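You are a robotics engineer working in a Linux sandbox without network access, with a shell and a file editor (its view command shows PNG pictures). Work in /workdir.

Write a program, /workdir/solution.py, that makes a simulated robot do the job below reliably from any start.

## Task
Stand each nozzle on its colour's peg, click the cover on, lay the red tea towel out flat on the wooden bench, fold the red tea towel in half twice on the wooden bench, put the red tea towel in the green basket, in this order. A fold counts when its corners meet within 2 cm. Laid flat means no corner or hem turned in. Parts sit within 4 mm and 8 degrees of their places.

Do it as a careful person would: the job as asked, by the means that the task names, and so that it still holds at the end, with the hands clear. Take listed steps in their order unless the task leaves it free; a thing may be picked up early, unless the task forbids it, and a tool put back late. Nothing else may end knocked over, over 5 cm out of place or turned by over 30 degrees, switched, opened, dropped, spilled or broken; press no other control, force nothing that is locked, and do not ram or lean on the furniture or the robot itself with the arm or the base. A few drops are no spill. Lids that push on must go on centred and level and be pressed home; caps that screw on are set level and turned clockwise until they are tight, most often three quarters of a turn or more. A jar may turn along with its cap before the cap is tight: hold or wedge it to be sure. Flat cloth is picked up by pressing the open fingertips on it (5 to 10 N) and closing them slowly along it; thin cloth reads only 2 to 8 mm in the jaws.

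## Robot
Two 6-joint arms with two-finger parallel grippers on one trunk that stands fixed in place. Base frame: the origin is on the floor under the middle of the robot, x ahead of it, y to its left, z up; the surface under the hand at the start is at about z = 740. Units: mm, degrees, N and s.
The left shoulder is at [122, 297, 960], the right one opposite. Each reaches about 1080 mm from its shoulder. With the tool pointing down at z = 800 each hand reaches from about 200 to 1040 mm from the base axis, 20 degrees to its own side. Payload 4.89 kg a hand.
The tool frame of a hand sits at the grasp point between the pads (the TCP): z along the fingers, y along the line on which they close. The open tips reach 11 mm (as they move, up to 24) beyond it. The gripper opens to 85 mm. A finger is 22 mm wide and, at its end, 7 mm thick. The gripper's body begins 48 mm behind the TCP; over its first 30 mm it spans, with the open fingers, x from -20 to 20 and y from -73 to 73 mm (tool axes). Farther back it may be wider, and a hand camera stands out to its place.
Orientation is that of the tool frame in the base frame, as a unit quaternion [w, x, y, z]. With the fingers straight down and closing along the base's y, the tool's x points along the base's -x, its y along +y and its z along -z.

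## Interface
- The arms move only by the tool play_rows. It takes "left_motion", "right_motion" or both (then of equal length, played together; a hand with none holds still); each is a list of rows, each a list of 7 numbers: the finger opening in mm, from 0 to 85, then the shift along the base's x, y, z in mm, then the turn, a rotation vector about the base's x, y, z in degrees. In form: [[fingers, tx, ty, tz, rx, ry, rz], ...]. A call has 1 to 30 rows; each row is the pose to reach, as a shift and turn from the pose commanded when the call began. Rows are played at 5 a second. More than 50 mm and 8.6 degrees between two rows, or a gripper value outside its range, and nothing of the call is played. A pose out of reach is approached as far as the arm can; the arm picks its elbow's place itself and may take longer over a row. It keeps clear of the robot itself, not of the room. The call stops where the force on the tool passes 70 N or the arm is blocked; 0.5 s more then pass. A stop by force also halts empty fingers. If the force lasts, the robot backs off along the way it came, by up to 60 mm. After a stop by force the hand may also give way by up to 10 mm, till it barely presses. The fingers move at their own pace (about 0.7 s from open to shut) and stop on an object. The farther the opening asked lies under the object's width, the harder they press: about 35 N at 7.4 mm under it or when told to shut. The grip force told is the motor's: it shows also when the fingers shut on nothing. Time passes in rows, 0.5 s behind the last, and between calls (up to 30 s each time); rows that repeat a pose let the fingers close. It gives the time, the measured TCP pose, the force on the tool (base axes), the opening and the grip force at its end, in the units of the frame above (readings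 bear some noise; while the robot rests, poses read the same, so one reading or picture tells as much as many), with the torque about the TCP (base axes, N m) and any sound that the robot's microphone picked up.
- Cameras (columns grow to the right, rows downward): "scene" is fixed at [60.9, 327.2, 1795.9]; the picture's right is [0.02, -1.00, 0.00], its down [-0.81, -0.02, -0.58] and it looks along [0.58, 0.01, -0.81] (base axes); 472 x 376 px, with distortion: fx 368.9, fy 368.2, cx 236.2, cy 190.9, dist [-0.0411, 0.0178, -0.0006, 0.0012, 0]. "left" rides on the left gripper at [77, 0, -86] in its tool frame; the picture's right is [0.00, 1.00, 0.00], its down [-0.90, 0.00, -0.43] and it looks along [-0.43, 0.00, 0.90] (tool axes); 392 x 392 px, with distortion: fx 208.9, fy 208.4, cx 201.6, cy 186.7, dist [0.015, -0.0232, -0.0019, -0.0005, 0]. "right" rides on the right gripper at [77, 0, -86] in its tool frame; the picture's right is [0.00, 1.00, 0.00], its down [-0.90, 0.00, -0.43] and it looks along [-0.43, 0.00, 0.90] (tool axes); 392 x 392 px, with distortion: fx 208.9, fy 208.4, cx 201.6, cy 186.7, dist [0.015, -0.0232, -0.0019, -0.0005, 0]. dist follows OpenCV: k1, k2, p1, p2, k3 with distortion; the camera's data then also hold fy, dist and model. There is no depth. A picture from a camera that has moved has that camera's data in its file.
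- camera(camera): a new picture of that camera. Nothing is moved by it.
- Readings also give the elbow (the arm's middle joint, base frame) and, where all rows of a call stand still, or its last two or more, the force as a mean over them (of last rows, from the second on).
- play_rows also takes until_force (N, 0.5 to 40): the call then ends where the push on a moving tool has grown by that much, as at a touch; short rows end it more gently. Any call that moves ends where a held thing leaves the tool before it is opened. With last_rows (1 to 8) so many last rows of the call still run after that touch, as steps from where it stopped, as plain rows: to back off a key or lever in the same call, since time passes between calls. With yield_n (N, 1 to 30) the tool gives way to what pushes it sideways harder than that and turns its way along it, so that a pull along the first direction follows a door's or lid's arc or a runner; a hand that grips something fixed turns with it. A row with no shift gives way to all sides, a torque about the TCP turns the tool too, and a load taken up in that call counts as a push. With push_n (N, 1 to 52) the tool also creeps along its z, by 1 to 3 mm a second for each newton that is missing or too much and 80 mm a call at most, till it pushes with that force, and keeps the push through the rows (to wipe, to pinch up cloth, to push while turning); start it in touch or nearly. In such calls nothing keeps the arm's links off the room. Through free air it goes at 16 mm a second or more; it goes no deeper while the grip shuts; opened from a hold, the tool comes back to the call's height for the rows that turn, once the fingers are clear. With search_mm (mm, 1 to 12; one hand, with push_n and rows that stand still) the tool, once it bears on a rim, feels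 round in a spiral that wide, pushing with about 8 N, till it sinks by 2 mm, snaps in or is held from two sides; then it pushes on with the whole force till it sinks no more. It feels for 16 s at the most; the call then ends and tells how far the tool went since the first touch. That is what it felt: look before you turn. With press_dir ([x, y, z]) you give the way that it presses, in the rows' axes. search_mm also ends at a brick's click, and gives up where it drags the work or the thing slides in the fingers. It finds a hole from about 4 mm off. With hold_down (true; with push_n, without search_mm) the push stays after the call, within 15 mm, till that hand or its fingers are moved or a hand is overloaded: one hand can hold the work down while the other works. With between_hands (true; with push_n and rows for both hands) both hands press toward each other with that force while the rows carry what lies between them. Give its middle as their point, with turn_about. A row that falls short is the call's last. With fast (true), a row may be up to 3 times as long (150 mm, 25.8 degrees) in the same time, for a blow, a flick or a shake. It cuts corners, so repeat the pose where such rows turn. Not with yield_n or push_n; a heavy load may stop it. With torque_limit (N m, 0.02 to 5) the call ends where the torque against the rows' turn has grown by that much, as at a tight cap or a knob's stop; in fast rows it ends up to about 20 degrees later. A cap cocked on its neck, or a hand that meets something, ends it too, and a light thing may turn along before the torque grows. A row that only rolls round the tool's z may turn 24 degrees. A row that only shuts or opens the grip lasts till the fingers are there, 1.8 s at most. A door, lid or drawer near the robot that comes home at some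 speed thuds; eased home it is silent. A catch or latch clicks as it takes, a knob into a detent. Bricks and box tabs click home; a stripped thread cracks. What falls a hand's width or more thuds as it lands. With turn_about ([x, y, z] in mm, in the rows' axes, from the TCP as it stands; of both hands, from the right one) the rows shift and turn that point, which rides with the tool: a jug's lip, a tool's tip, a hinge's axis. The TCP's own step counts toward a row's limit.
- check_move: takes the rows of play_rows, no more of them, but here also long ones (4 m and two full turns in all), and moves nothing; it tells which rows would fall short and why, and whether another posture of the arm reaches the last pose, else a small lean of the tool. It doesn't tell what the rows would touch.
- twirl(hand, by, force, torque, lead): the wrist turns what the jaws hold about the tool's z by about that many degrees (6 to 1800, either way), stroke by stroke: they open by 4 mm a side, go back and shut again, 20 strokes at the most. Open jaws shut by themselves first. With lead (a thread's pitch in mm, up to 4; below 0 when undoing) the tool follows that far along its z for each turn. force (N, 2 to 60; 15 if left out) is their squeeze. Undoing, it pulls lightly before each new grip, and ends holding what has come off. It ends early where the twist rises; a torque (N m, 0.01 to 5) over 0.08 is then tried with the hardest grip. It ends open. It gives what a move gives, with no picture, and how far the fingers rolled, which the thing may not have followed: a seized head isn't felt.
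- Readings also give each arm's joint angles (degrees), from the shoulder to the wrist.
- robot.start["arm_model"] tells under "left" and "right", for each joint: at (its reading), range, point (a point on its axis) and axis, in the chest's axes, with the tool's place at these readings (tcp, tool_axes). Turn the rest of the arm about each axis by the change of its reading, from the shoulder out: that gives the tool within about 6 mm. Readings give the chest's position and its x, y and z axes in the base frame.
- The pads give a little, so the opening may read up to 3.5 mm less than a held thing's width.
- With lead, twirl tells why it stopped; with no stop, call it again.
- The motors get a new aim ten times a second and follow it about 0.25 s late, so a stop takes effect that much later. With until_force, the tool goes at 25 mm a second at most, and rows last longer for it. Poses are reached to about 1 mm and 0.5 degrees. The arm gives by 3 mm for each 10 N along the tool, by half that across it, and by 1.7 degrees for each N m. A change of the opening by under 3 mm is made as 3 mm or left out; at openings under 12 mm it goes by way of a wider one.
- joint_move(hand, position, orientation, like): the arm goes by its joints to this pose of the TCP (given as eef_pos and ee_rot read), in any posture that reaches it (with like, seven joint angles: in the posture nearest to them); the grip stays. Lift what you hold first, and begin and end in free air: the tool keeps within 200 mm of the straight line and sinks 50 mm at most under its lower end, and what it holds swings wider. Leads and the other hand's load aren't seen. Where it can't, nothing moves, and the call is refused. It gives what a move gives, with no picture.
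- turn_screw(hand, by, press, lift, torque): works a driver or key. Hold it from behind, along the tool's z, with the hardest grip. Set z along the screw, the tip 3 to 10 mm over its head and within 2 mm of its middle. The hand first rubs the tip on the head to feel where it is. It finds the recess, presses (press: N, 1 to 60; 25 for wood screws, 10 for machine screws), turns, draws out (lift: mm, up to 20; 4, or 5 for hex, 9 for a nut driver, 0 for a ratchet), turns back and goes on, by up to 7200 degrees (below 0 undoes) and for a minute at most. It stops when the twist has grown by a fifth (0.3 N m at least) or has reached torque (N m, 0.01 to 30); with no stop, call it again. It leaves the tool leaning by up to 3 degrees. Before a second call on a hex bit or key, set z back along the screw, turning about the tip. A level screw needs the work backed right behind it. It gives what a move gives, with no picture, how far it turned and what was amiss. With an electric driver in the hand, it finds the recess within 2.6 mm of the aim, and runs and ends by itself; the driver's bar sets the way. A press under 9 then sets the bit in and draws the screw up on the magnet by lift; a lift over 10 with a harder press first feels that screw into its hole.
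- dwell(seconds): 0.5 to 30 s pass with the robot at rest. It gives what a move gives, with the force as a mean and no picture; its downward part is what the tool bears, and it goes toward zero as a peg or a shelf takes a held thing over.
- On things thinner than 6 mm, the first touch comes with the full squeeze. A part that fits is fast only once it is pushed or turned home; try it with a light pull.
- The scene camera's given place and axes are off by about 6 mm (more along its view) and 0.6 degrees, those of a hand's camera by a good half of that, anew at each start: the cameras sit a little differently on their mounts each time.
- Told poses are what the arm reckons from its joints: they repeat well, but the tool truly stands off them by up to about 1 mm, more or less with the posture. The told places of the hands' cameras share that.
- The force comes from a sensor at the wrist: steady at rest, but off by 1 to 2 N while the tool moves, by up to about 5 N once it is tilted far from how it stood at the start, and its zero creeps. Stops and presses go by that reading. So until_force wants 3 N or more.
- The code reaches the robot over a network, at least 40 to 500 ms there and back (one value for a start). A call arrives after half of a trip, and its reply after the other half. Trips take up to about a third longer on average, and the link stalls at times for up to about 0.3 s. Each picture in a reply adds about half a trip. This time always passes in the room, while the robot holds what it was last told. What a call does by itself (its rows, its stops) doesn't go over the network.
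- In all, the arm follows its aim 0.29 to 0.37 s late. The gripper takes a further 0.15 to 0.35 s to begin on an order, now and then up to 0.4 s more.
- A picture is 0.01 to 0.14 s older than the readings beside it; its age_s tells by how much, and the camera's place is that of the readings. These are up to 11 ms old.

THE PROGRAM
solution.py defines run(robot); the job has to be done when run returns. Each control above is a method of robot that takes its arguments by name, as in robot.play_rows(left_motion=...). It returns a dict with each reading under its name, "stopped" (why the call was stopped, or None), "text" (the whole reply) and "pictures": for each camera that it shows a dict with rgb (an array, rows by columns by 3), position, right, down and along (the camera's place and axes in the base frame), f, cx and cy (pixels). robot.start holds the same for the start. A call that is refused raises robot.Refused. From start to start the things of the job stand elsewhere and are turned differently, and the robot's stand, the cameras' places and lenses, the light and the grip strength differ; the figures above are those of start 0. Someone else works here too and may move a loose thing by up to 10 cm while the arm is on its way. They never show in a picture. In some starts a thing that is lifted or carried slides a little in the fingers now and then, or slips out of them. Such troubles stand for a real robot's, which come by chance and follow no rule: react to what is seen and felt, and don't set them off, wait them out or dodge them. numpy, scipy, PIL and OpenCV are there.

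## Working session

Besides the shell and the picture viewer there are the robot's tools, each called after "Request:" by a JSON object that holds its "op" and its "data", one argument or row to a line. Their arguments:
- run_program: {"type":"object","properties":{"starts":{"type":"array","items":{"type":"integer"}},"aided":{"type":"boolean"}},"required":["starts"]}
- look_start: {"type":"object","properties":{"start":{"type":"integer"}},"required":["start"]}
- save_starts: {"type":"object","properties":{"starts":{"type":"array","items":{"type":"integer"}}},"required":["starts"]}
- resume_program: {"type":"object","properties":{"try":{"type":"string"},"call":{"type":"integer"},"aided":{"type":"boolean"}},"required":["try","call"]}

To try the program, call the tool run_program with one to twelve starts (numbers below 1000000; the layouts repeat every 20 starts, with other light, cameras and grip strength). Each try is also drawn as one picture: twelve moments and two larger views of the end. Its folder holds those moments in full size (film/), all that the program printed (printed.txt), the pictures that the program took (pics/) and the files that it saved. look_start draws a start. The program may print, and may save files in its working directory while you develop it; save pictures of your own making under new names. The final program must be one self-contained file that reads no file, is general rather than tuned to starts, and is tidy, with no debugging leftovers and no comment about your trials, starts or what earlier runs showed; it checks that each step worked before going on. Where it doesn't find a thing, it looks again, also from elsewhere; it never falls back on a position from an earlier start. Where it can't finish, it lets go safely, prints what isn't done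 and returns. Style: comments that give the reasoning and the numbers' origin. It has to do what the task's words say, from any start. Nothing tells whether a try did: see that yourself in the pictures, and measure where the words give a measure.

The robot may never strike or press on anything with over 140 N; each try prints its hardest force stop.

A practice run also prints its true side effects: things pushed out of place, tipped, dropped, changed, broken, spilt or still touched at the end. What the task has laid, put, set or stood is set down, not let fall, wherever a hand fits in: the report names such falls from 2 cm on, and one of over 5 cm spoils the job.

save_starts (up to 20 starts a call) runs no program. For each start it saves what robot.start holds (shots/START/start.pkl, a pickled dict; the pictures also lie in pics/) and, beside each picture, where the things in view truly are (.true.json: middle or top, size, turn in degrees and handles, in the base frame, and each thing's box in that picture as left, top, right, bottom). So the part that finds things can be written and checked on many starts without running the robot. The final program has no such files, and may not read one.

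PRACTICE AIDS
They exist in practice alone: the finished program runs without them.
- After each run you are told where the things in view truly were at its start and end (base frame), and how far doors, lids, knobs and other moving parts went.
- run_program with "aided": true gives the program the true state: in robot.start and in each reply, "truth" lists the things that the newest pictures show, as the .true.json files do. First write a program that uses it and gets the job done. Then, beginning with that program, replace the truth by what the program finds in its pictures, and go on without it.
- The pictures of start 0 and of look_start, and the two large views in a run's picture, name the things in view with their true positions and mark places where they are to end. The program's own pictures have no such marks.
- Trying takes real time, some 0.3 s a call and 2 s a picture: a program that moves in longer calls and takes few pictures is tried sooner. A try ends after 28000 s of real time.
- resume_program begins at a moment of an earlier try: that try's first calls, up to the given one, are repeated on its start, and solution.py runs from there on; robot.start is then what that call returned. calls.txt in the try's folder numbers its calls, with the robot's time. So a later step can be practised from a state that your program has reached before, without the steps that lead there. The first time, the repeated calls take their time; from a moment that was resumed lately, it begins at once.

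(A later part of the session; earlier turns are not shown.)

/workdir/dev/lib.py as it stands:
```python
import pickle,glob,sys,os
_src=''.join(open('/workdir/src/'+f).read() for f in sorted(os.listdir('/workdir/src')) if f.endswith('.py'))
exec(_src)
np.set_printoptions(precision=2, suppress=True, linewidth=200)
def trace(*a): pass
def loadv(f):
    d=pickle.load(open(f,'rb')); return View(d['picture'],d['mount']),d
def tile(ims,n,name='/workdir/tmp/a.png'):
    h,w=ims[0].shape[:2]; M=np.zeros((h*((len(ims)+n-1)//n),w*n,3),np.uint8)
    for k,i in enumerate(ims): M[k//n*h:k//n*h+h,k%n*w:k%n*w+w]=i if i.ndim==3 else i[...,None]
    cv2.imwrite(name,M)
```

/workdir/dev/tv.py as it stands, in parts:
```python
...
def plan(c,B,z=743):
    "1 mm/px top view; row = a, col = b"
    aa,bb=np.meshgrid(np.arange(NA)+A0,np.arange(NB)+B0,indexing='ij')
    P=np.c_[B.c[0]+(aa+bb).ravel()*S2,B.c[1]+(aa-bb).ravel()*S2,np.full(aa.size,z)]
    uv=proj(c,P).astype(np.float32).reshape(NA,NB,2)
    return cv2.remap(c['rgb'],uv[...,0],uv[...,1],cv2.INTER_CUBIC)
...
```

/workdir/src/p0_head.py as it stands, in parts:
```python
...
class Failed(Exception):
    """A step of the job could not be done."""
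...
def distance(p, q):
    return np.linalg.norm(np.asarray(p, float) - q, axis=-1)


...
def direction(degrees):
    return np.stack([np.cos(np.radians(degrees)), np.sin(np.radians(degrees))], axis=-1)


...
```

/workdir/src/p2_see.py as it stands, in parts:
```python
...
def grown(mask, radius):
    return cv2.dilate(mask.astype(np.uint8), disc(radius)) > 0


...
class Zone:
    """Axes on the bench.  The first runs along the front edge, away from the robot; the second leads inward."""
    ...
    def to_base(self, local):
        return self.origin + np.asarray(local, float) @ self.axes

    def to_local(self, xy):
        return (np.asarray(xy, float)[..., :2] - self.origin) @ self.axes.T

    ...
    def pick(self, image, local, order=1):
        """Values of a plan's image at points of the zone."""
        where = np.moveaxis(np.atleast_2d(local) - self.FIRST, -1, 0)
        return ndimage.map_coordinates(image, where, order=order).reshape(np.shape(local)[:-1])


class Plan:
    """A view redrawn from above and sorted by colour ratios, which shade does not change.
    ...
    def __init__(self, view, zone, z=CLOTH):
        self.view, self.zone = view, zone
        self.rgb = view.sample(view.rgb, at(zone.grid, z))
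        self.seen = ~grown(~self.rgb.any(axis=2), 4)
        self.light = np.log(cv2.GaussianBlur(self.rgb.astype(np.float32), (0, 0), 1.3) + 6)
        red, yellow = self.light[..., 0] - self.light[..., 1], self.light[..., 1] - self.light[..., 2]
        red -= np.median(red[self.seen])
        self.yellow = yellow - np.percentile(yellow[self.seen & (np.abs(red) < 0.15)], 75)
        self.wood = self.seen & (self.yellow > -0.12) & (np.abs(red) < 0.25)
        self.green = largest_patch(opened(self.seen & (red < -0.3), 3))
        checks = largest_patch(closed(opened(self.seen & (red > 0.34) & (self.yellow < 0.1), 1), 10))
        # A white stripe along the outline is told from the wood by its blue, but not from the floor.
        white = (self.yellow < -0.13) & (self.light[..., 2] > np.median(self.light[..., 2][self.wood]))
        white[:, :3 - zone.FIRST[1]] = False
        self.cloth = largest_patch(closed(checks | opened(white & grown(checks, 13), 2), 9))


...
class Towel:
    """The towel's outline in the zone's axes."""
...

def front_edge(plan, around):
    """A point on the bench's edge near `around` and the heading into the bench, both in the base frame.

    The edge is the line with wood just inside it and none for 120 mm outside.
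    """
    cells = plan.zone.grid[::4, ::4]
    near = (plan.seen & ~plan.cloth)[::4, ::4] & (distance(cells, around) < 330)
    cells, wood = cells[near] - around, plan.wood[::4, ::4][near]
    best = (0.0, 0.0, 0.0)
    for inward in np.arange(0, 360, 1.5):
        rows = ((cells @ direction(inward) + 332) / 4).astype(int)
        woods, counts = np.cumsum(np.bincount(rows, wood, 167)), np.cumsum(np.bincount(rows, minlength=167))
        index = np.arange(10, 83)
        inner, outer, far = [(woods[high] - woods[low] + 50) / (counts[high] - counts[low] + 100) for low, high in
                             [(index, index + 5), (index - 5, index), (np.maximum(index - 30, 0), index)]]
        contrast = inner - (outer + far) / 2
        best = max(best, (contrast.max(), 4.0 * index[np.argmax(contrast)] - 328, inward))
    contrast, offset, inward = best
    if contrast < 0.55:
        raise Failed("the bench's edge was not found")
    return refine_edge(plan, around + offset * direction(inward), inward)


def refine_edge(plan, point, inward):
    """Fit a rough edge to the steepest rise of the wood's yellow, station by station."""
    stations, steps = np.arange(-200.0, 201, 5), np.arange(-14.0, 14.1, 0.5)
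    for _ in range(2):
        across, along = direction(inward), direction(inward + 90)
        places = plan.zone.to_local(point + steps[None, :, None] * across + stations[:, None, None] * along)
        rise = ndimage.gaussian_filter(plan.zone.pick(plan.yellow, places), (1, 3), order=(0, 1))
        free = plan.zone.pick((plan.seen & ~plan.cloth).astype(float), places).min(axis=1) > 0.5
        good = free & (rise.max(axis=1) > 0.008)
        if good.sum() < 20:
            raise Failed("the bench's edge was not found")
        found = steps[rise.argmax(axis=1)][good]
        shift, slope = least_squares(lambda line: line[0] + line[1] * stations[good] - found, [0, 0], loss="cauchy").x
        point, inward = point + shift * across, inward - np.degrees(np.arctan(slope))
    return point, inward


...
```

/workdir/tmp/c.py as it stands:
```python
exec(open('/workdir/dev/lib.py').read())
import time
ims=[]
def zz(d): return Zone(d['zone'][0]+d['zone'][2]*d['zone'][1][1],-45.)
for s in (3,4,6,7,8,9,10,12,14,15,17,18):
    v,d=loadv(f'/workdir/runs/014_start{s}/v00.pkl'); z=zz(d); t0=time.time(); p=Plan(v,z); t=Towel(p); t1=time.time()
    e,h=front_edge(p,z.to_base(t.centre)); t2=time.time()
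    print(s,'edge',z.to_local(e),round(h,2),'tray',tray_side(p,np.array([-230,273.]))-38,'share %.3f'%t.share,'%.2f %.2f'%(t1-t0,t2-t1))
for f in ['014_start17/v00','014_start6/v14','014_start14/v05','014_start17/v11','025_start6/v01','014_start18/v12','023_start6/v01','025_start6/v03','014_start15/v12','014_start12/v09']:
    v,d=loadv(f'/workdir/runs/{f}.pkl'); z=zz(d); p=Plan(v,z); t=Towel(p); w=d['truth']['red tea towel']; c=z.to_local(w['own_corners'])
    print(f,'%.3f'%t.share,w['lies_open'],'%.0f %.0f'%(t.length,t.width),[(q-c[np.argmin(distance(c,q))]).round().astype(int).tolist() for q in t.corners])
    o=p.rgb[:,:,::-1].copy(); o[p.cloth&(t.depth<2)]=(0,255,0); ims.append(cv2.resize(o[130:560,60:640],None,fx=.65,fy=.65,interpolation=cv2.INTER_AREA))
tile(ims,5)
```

View /workdir/tmp/a.png

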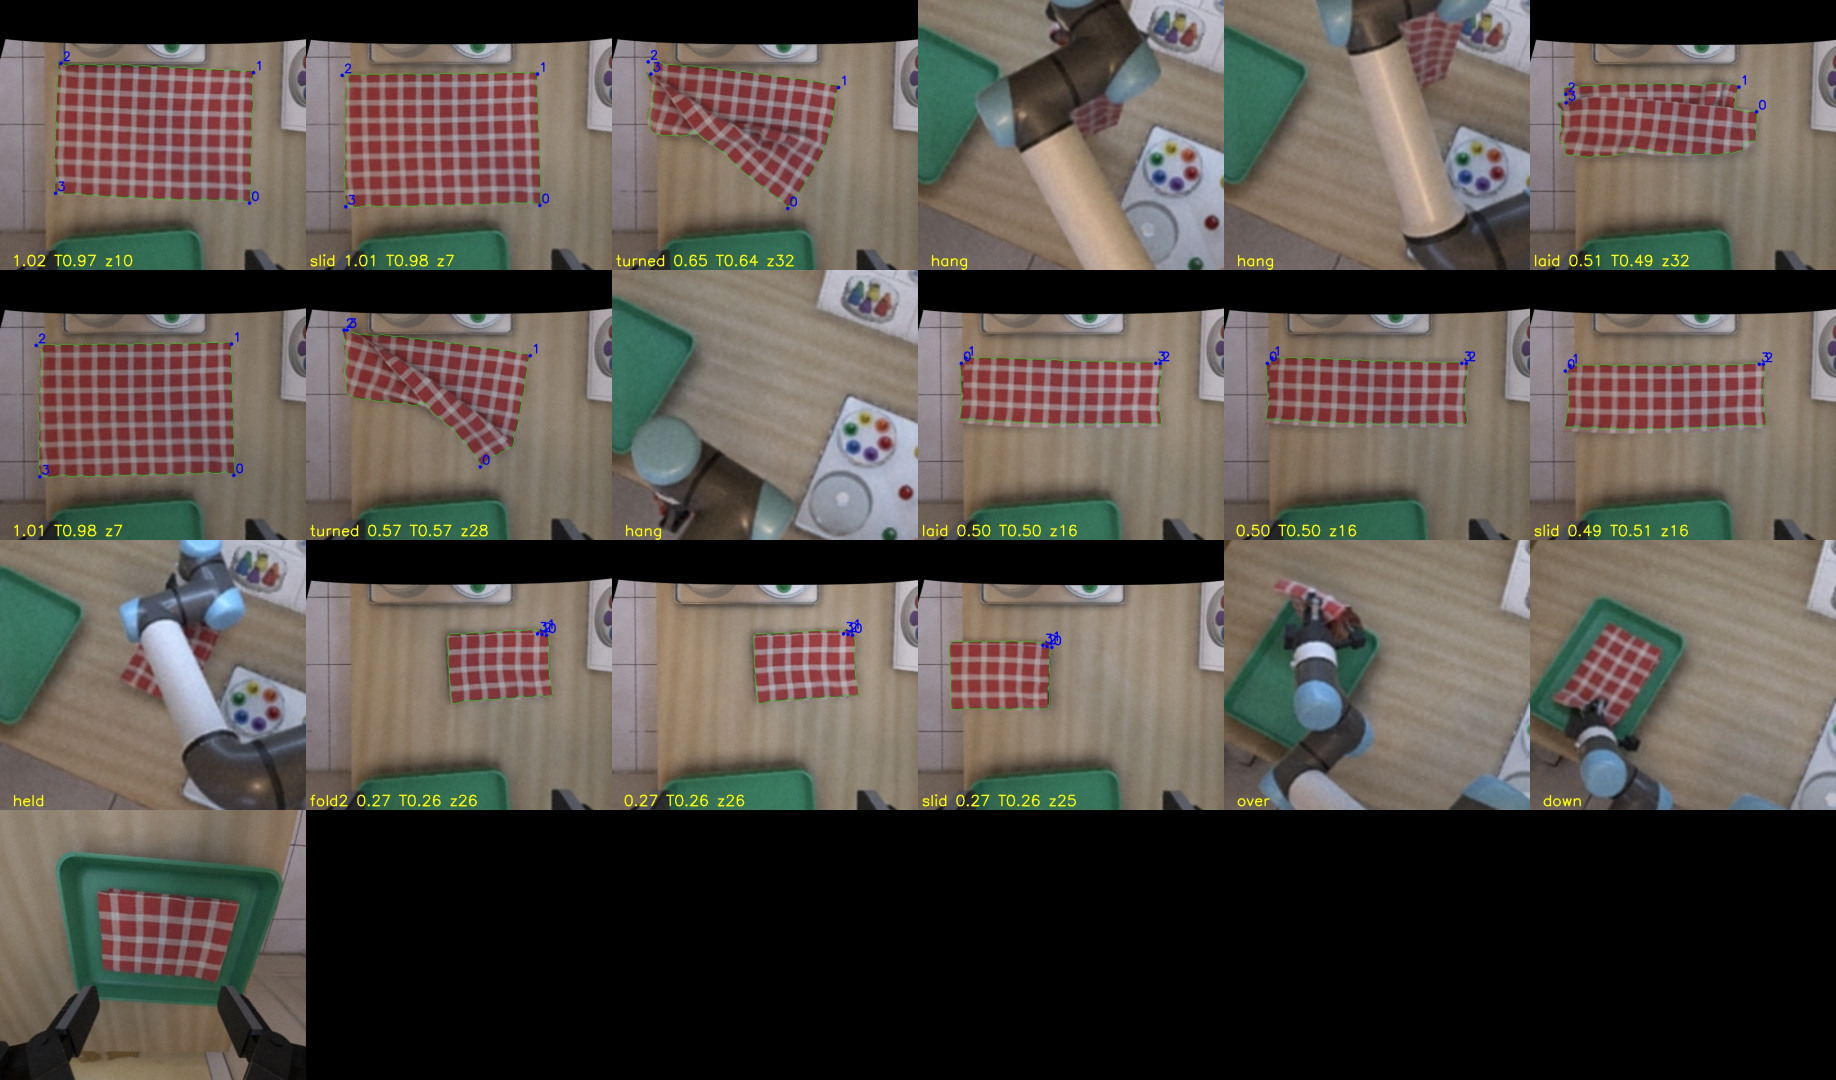

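```bash
cd /workdir && cat > tmp/c4.py <<'E'
exec(open('/workdir/dev/lib.py').read())
def zz(d): return Zone(d['zone'][0]+d['zone'][2]*d['zone'][1][1],-45.)
re=refine_edge
def refine_edge(plan,point,inward):
    print('  coarse',plan.zone.to_local(point),inward,end=' ')
    return re(plan,point,inward)
for s in (3,4,6,7,8,9,10,12,14,15,17,18):
    v,d=loadv(f'/workdir/runs/014_start{s}/v00.pkl'); z=zz(d); p=Plan(v,z); t=Towel(p)
    try: e,h=front_edge(p,z.to_base(t.centre)); print(s,z.to_local(e),h)
    except Failed as x: print(s,x)
print(p.yellow[330,100:140])
E
python3 tmp/c4.py
```

```text
  coarse [303.75 213.01] 220.5 3 the bench's edge was not found
  coarse [15.59 -3.65] 315.0 4 [15.59  0.21] 315.0228465357236
  coarse [  4.53 -17.92] 319.5 6 [ 5.47 -5.69] 314.80978729204014
  coarse [16.12 -6.27] 316.5 7 [16.19 -3.5 ] 315.2051182761415
  coarse [  0.59 -11.64] 321.0 8 [ 1.7  -0.76] 315.02111862093665
  coarse [  1.28 -14.78] 322.5 9 [ 2.87 -2.35] 315.45585494225344
  coarse [ -4.4  -18.48] 321.0 10 the bench's edge was not found
  coarse [ 16.78 -35.45] 316.5 12 the bench's edge was not found
  coarse [22.03  4.6 ] 316.5 14 [22.11  7.44] 315.1000328294354
  coarse [ -5.87 -15.75] 322.5 15 [-4.12 -2.04] 315.3712923194076
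  coarse [ 19.83 -34.87] 316.5 17 the bench's edge was not found
  coarse [16.21 -6.47] 315.0 18 [16.21 -5.18] 315.1588027267123
[-0.22 -0.22 -0.22 -0.22 -0.22 -0.22 -0.22 -0.21 -0.21 -0.2  -0.2  -0.18 -0.17 -0.14 -0.11 -0.08 -0.05 -0.03 -0.01  0.01  0.01  0.02  0.02  0.02  0.02  0.02  0.02  0.02  0.02  0.02  0.02  0.02  0.01
  0.01  0.01  0.01  0.01  0.01  0.01  0.02]
```

```bash
cd /workdir && python3 - <<'E'
s=open('src/p2_see.py').read()
a=s.index('def front_edge'); b=s.index('def refine_edge')
s=s[:a]+'''def front_edge(plan, around):
    """A point on the bench's edge near `around` and the heading into the bench, both in the base frame.

    The edge is the line across which the wood's yellow drops most, over the greatest length, and stays low.
    """
    cells = plan.zone.grid[::4, ::4]
    near = plan.plain[::4, ::4] & (distance(cells, around) < 330)
    cells, yellow = cells[near] - around, np.clip(plan.yellow[::4, ::4][near], -0.3, 0.05)
    best, index = (0.0, 0.0, 0.0), np.arange(8, 83)
    for inward in np.arange(0, 360, 1.5):
        rows = ((cells @ direction(inward) + 332) / 4).astype(int)
        sums, counts = np.cumsum(np.bincount(rows, yellow, 167)), np.cumsum(np.bincount(rows, minlength=167))
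        inner, outer, far = [(sums[high] - sums[low]) / (counts[high] - counts[low] + 30) for low, high in
                             [(index, index + 3), (index - 3, index), (np.maximum(index - 20, 0), index)]]
        contrast = inner - np.maximum(outer, far)
        best = max(best, (contrast.max(), 4.0 * index[np.argmax(contrast)] - 328, inward))
    contrast, offset, inward = best
    trace("edge", contrast, offset, inward)
    if contrast < 0.08:
        raise Failed("the bench's edge was not found")
    return refine_edge(plan, around + offset * direction(inward), inward)


'''+s[b:]
s=s.replace('''        self.wood = self.seen & (self.yellow > -0.12) & (np.abs(red) < 0.25)
''','''        # Bench and floor, without what is coloured and without the black fingers.
        green = self.light[..., 1]
        self.plain = self.seen & ~grown((np.abs(red) > 0.25) | (green < np.median(green[self.seen]) - 0.7), 8)
''').replace("np.median(self.light[..., 2][self.wood])","np.median(self.light[..., 2][self.plain])")
s=s.replace("plan.zone.pick((plan.seen & ~plan.cloth).astype(float), places)","plan.zone.pick(plan.plain.astype(float), places)")
open('src/p2_see.py','w').write(s)
E
sed -i 's/^def refine_edge(plan,point,inward):/trace=lambda *a: print(*a,end=" ")\n&/' tmp/c4.py; python3 tmp/c4.py | head -12;  python3 tmp/c.py
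```

```text
edge 0.11326963649958185 -192.0 315.0   coarse [21.54 -1.54] 315.0 3 [21.54 -2.69] 315.3102947310065
edge 0.16399195633386093 -192.0 315.0   coarse [15.71  0.38] 315.0 4 [15.71  0.2 ] 315.03144422989885
edge 0.11795330916561778 -196.0 315.0   coarse [20.99 -6.64] 315.0 6 [20.99 -5.73] 314.8260599405541
edge 0.1579362901322446 -192.0 315.0   coarse [21.91 -2.6 ] 315.0 7 [21.91 -3.5 ] 315.20461166078974
edge 0.1202458818723681 -192.0 315.0   coarse [22.1  -0.71] 315.0 8 [22.1 -0.8] 315.0470498664679
edge 0.12107461186056515 -192.0 315.0   coarse [28.43 -0.56] 315.0 9 [28.42 -2.55] 315.43899860411125
edge 0.10038179421747026 -192.0 315.0   coarse [18.59  4.45] 315.0 10 [18.59  6.4 ] 314.6892729470772
edge 0.06809722864614418 -196.0 315.0 12 the bench's edge was not found
edge 0.12147782808532576 -192.0 315.0   coarse [25.2  6.3] 315.0 14 [25.2  7.4] 315.1221857854148
edge 0.11083480987211324 -192.0 315.0   coarse [22.06 -1.71] 315.0 15 [22.06 -2.19] 315.3137934442186
edge 0.0798459006248015 -192.0 315.0 17 the bench's edge was not found
edge 0.16346162044521206 -196.0 315.0   coarse [16.21 -6.47] 315.0 18 [16.21 -5.18] 315.1588027267123
3 edge [21.54 -2.69] 315.31 tray -183.0 share 0.217 0.15 0.03
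4 edge [15.71  0.2 ] 315.03 tray -188.0 share 0.222 0.14 0.03
6 edge [20.99 -5.73] 314.83 tray -193.0 share 0.221 0.13 0.03
7 edge [21.91 -3.5 ] 315.2 tray -182.0 share 0.220 0.13 0.03
8 edge [22.1 -0.8] 315.05 tray -182.0 share 0.214 0.13 0.03
9 edge [28.42 -2.55] 315.44 tray -178.0 share 0.217 0.13 0.03
10 edge [18.59  6.4 ] 314.69 tray -184.0 share 0.211 0.13 0.03Traceback (most recent call last):
  File "/workdir/tmp/c.py", line 7, in <module>
    e,h=front_edge(p,z.to_base(t.centre)); t2=time.time()
        ~~~~~~~~~~^^^^^^^^^^^^^^^^^^^^^^^
  File "<string>", line 719, in front_edge
Failed: the bench's edge was not found
```

```bash
cd /workdir && sed -i 's/if contrast < 0.08:/if contrast < 0.04:/; s/rise.max(axis=1) > 0.008/rise.max(axis=1) > 0.004/' src/p2_see.py && cat >> tmp/c4.py <<'E'
for s in (12,17,4):
    v,d=loadv(f'/workdir/runs/014_start{s}/v00.pkl'); z=zz(d); p=Plan(v,z)
    print(s,p.yellow[200:450,40:150:5].mean(0)); print(p.light[200:450,40:150:5,1].mean(0))
E
python3 tmp/c4.py | sed -n '8p;11p;14,30p';  python3 tmp/c.py | tail -15
```

```text
edge 0.06809722864614418 -196.0 315.0   coarse [21.04 -6.23] 315.0 12 [21.04 -4.56] 315.0964178993946
edge 0.0798459006248015 -192.0 315.0   coarse [23.85 -5.74] 315.0 17 [23.85 -7.76] 315.479915689838
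  0.01  0.01  0.01  0.01  0.01  0.01  0.02]
12 [-0.17 -0.17 -0.17 -0.18 -0.18 -0.17 -0.17 -0.16 -0.14 -0.11 -0.09 -0.07 -0.06 -0.06 -0.05 -0.01  0.04  0.05  0.04  0.03  0.03  0.04]
[5.04 5.04 5.05 5.05 5.05 4.99 4.95 5.05 5.03 5.   4.98 4.96 4.96 4.95 4.95 4.93 4.96 4.98 5.   5.01 5.01 5.  ]
17 [-0.18 -0.18 -0.18 -0.18 -0.18 -0.17 -0.17 -0.16 -0.14 -0.12 -0.09 -0.08 -0.07 -0.07 -0.05  0.02  0.05  0.05  0.04  0.03  0.04  0.05]
[4.98 4.98 4.98 4.99 4.99 4.86 4.95 4.98 4.95 4.91 4.88 4.87 4.86 4.85 4.84 4.87 4.9  4.92 4.94 4.94 4.93 4.92]
4 [-0.27 -0.27 -0.27 -0.27 -0.27 -0.27 -0.26 -0.26 -0.25 -0.24 -0.23 -0.22 -0.22 -0.21 -0.21 -0.2  -0.09  0.02  0.02  0.02  0.02  0.02]
[5.06 5.06 5.06 5.06 5.06 5.07 4.88 5.04 5.04 5.02 4.99 4.98 4.97 4.96 4.95 4.94 4.89 4.87 4.89 4.91 4.92 4.91]
12 edge [21.04 -4.56] 315.1 tray -186.0 share 0.217 0.13 0.03
14 edge [25.2  7.3] 315.19 tray -177.0 share 0.206 0.14 0.03
15 edge [22.06 -2.29] 315.37 tray -182.0 share 0.213 0.13 0.03
17 edge [23.85 -7.76] 315.48 tray -180.0 share 0.212 0.12 0.03
18 edge [16.21 -5.25] 315.18 tray -189.0 share 0.220 0.12 0.03
014_start17/v00 0.212 0.26 225 198 [[10, -7], [9, 3], [-9, 31], [-43, -11]]
014_start6/v14 1.011 0.97 438 309 [[-2, -8], [-2, -2], [-5, 1], [-4, -1]]
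014_start14/v05 0.886 0.89 430 294 [[-27, 6], [0, 7], [11, 16], [4, 5]]
014_start17/v11 0.961 0.94 433 302 [[2, -8], [-2, -4], [0, -5], [3, -3]]
025_start6/v01 0.507 0.51 445 152 [[-1, -5], [122, 0], [143, 6], [-2, 3]]
014_start18/v12 0.992 0.97 440 295 [[-9, -2], [-9, -5], [-4, 6], [-6, 2]]
023_start6/v01 0.973 0.98 436 294 [[-3, 13], [-5, -1], [-5, 1], [-4, 0]]
025_start6/v03 0.267 0.26 227 156 [[1, -199], [154, -190], [133, 12], [-3, 3]]
014_start15/v12 0.786 0.79 431 259 [[-30, -14], [-5, 2], [0, -2], [-50, -15]]
014_start12/v09 0.983 0.97 438 296 [[0, -1], [4, -15], [-2, 1], [-5, 0]]
```

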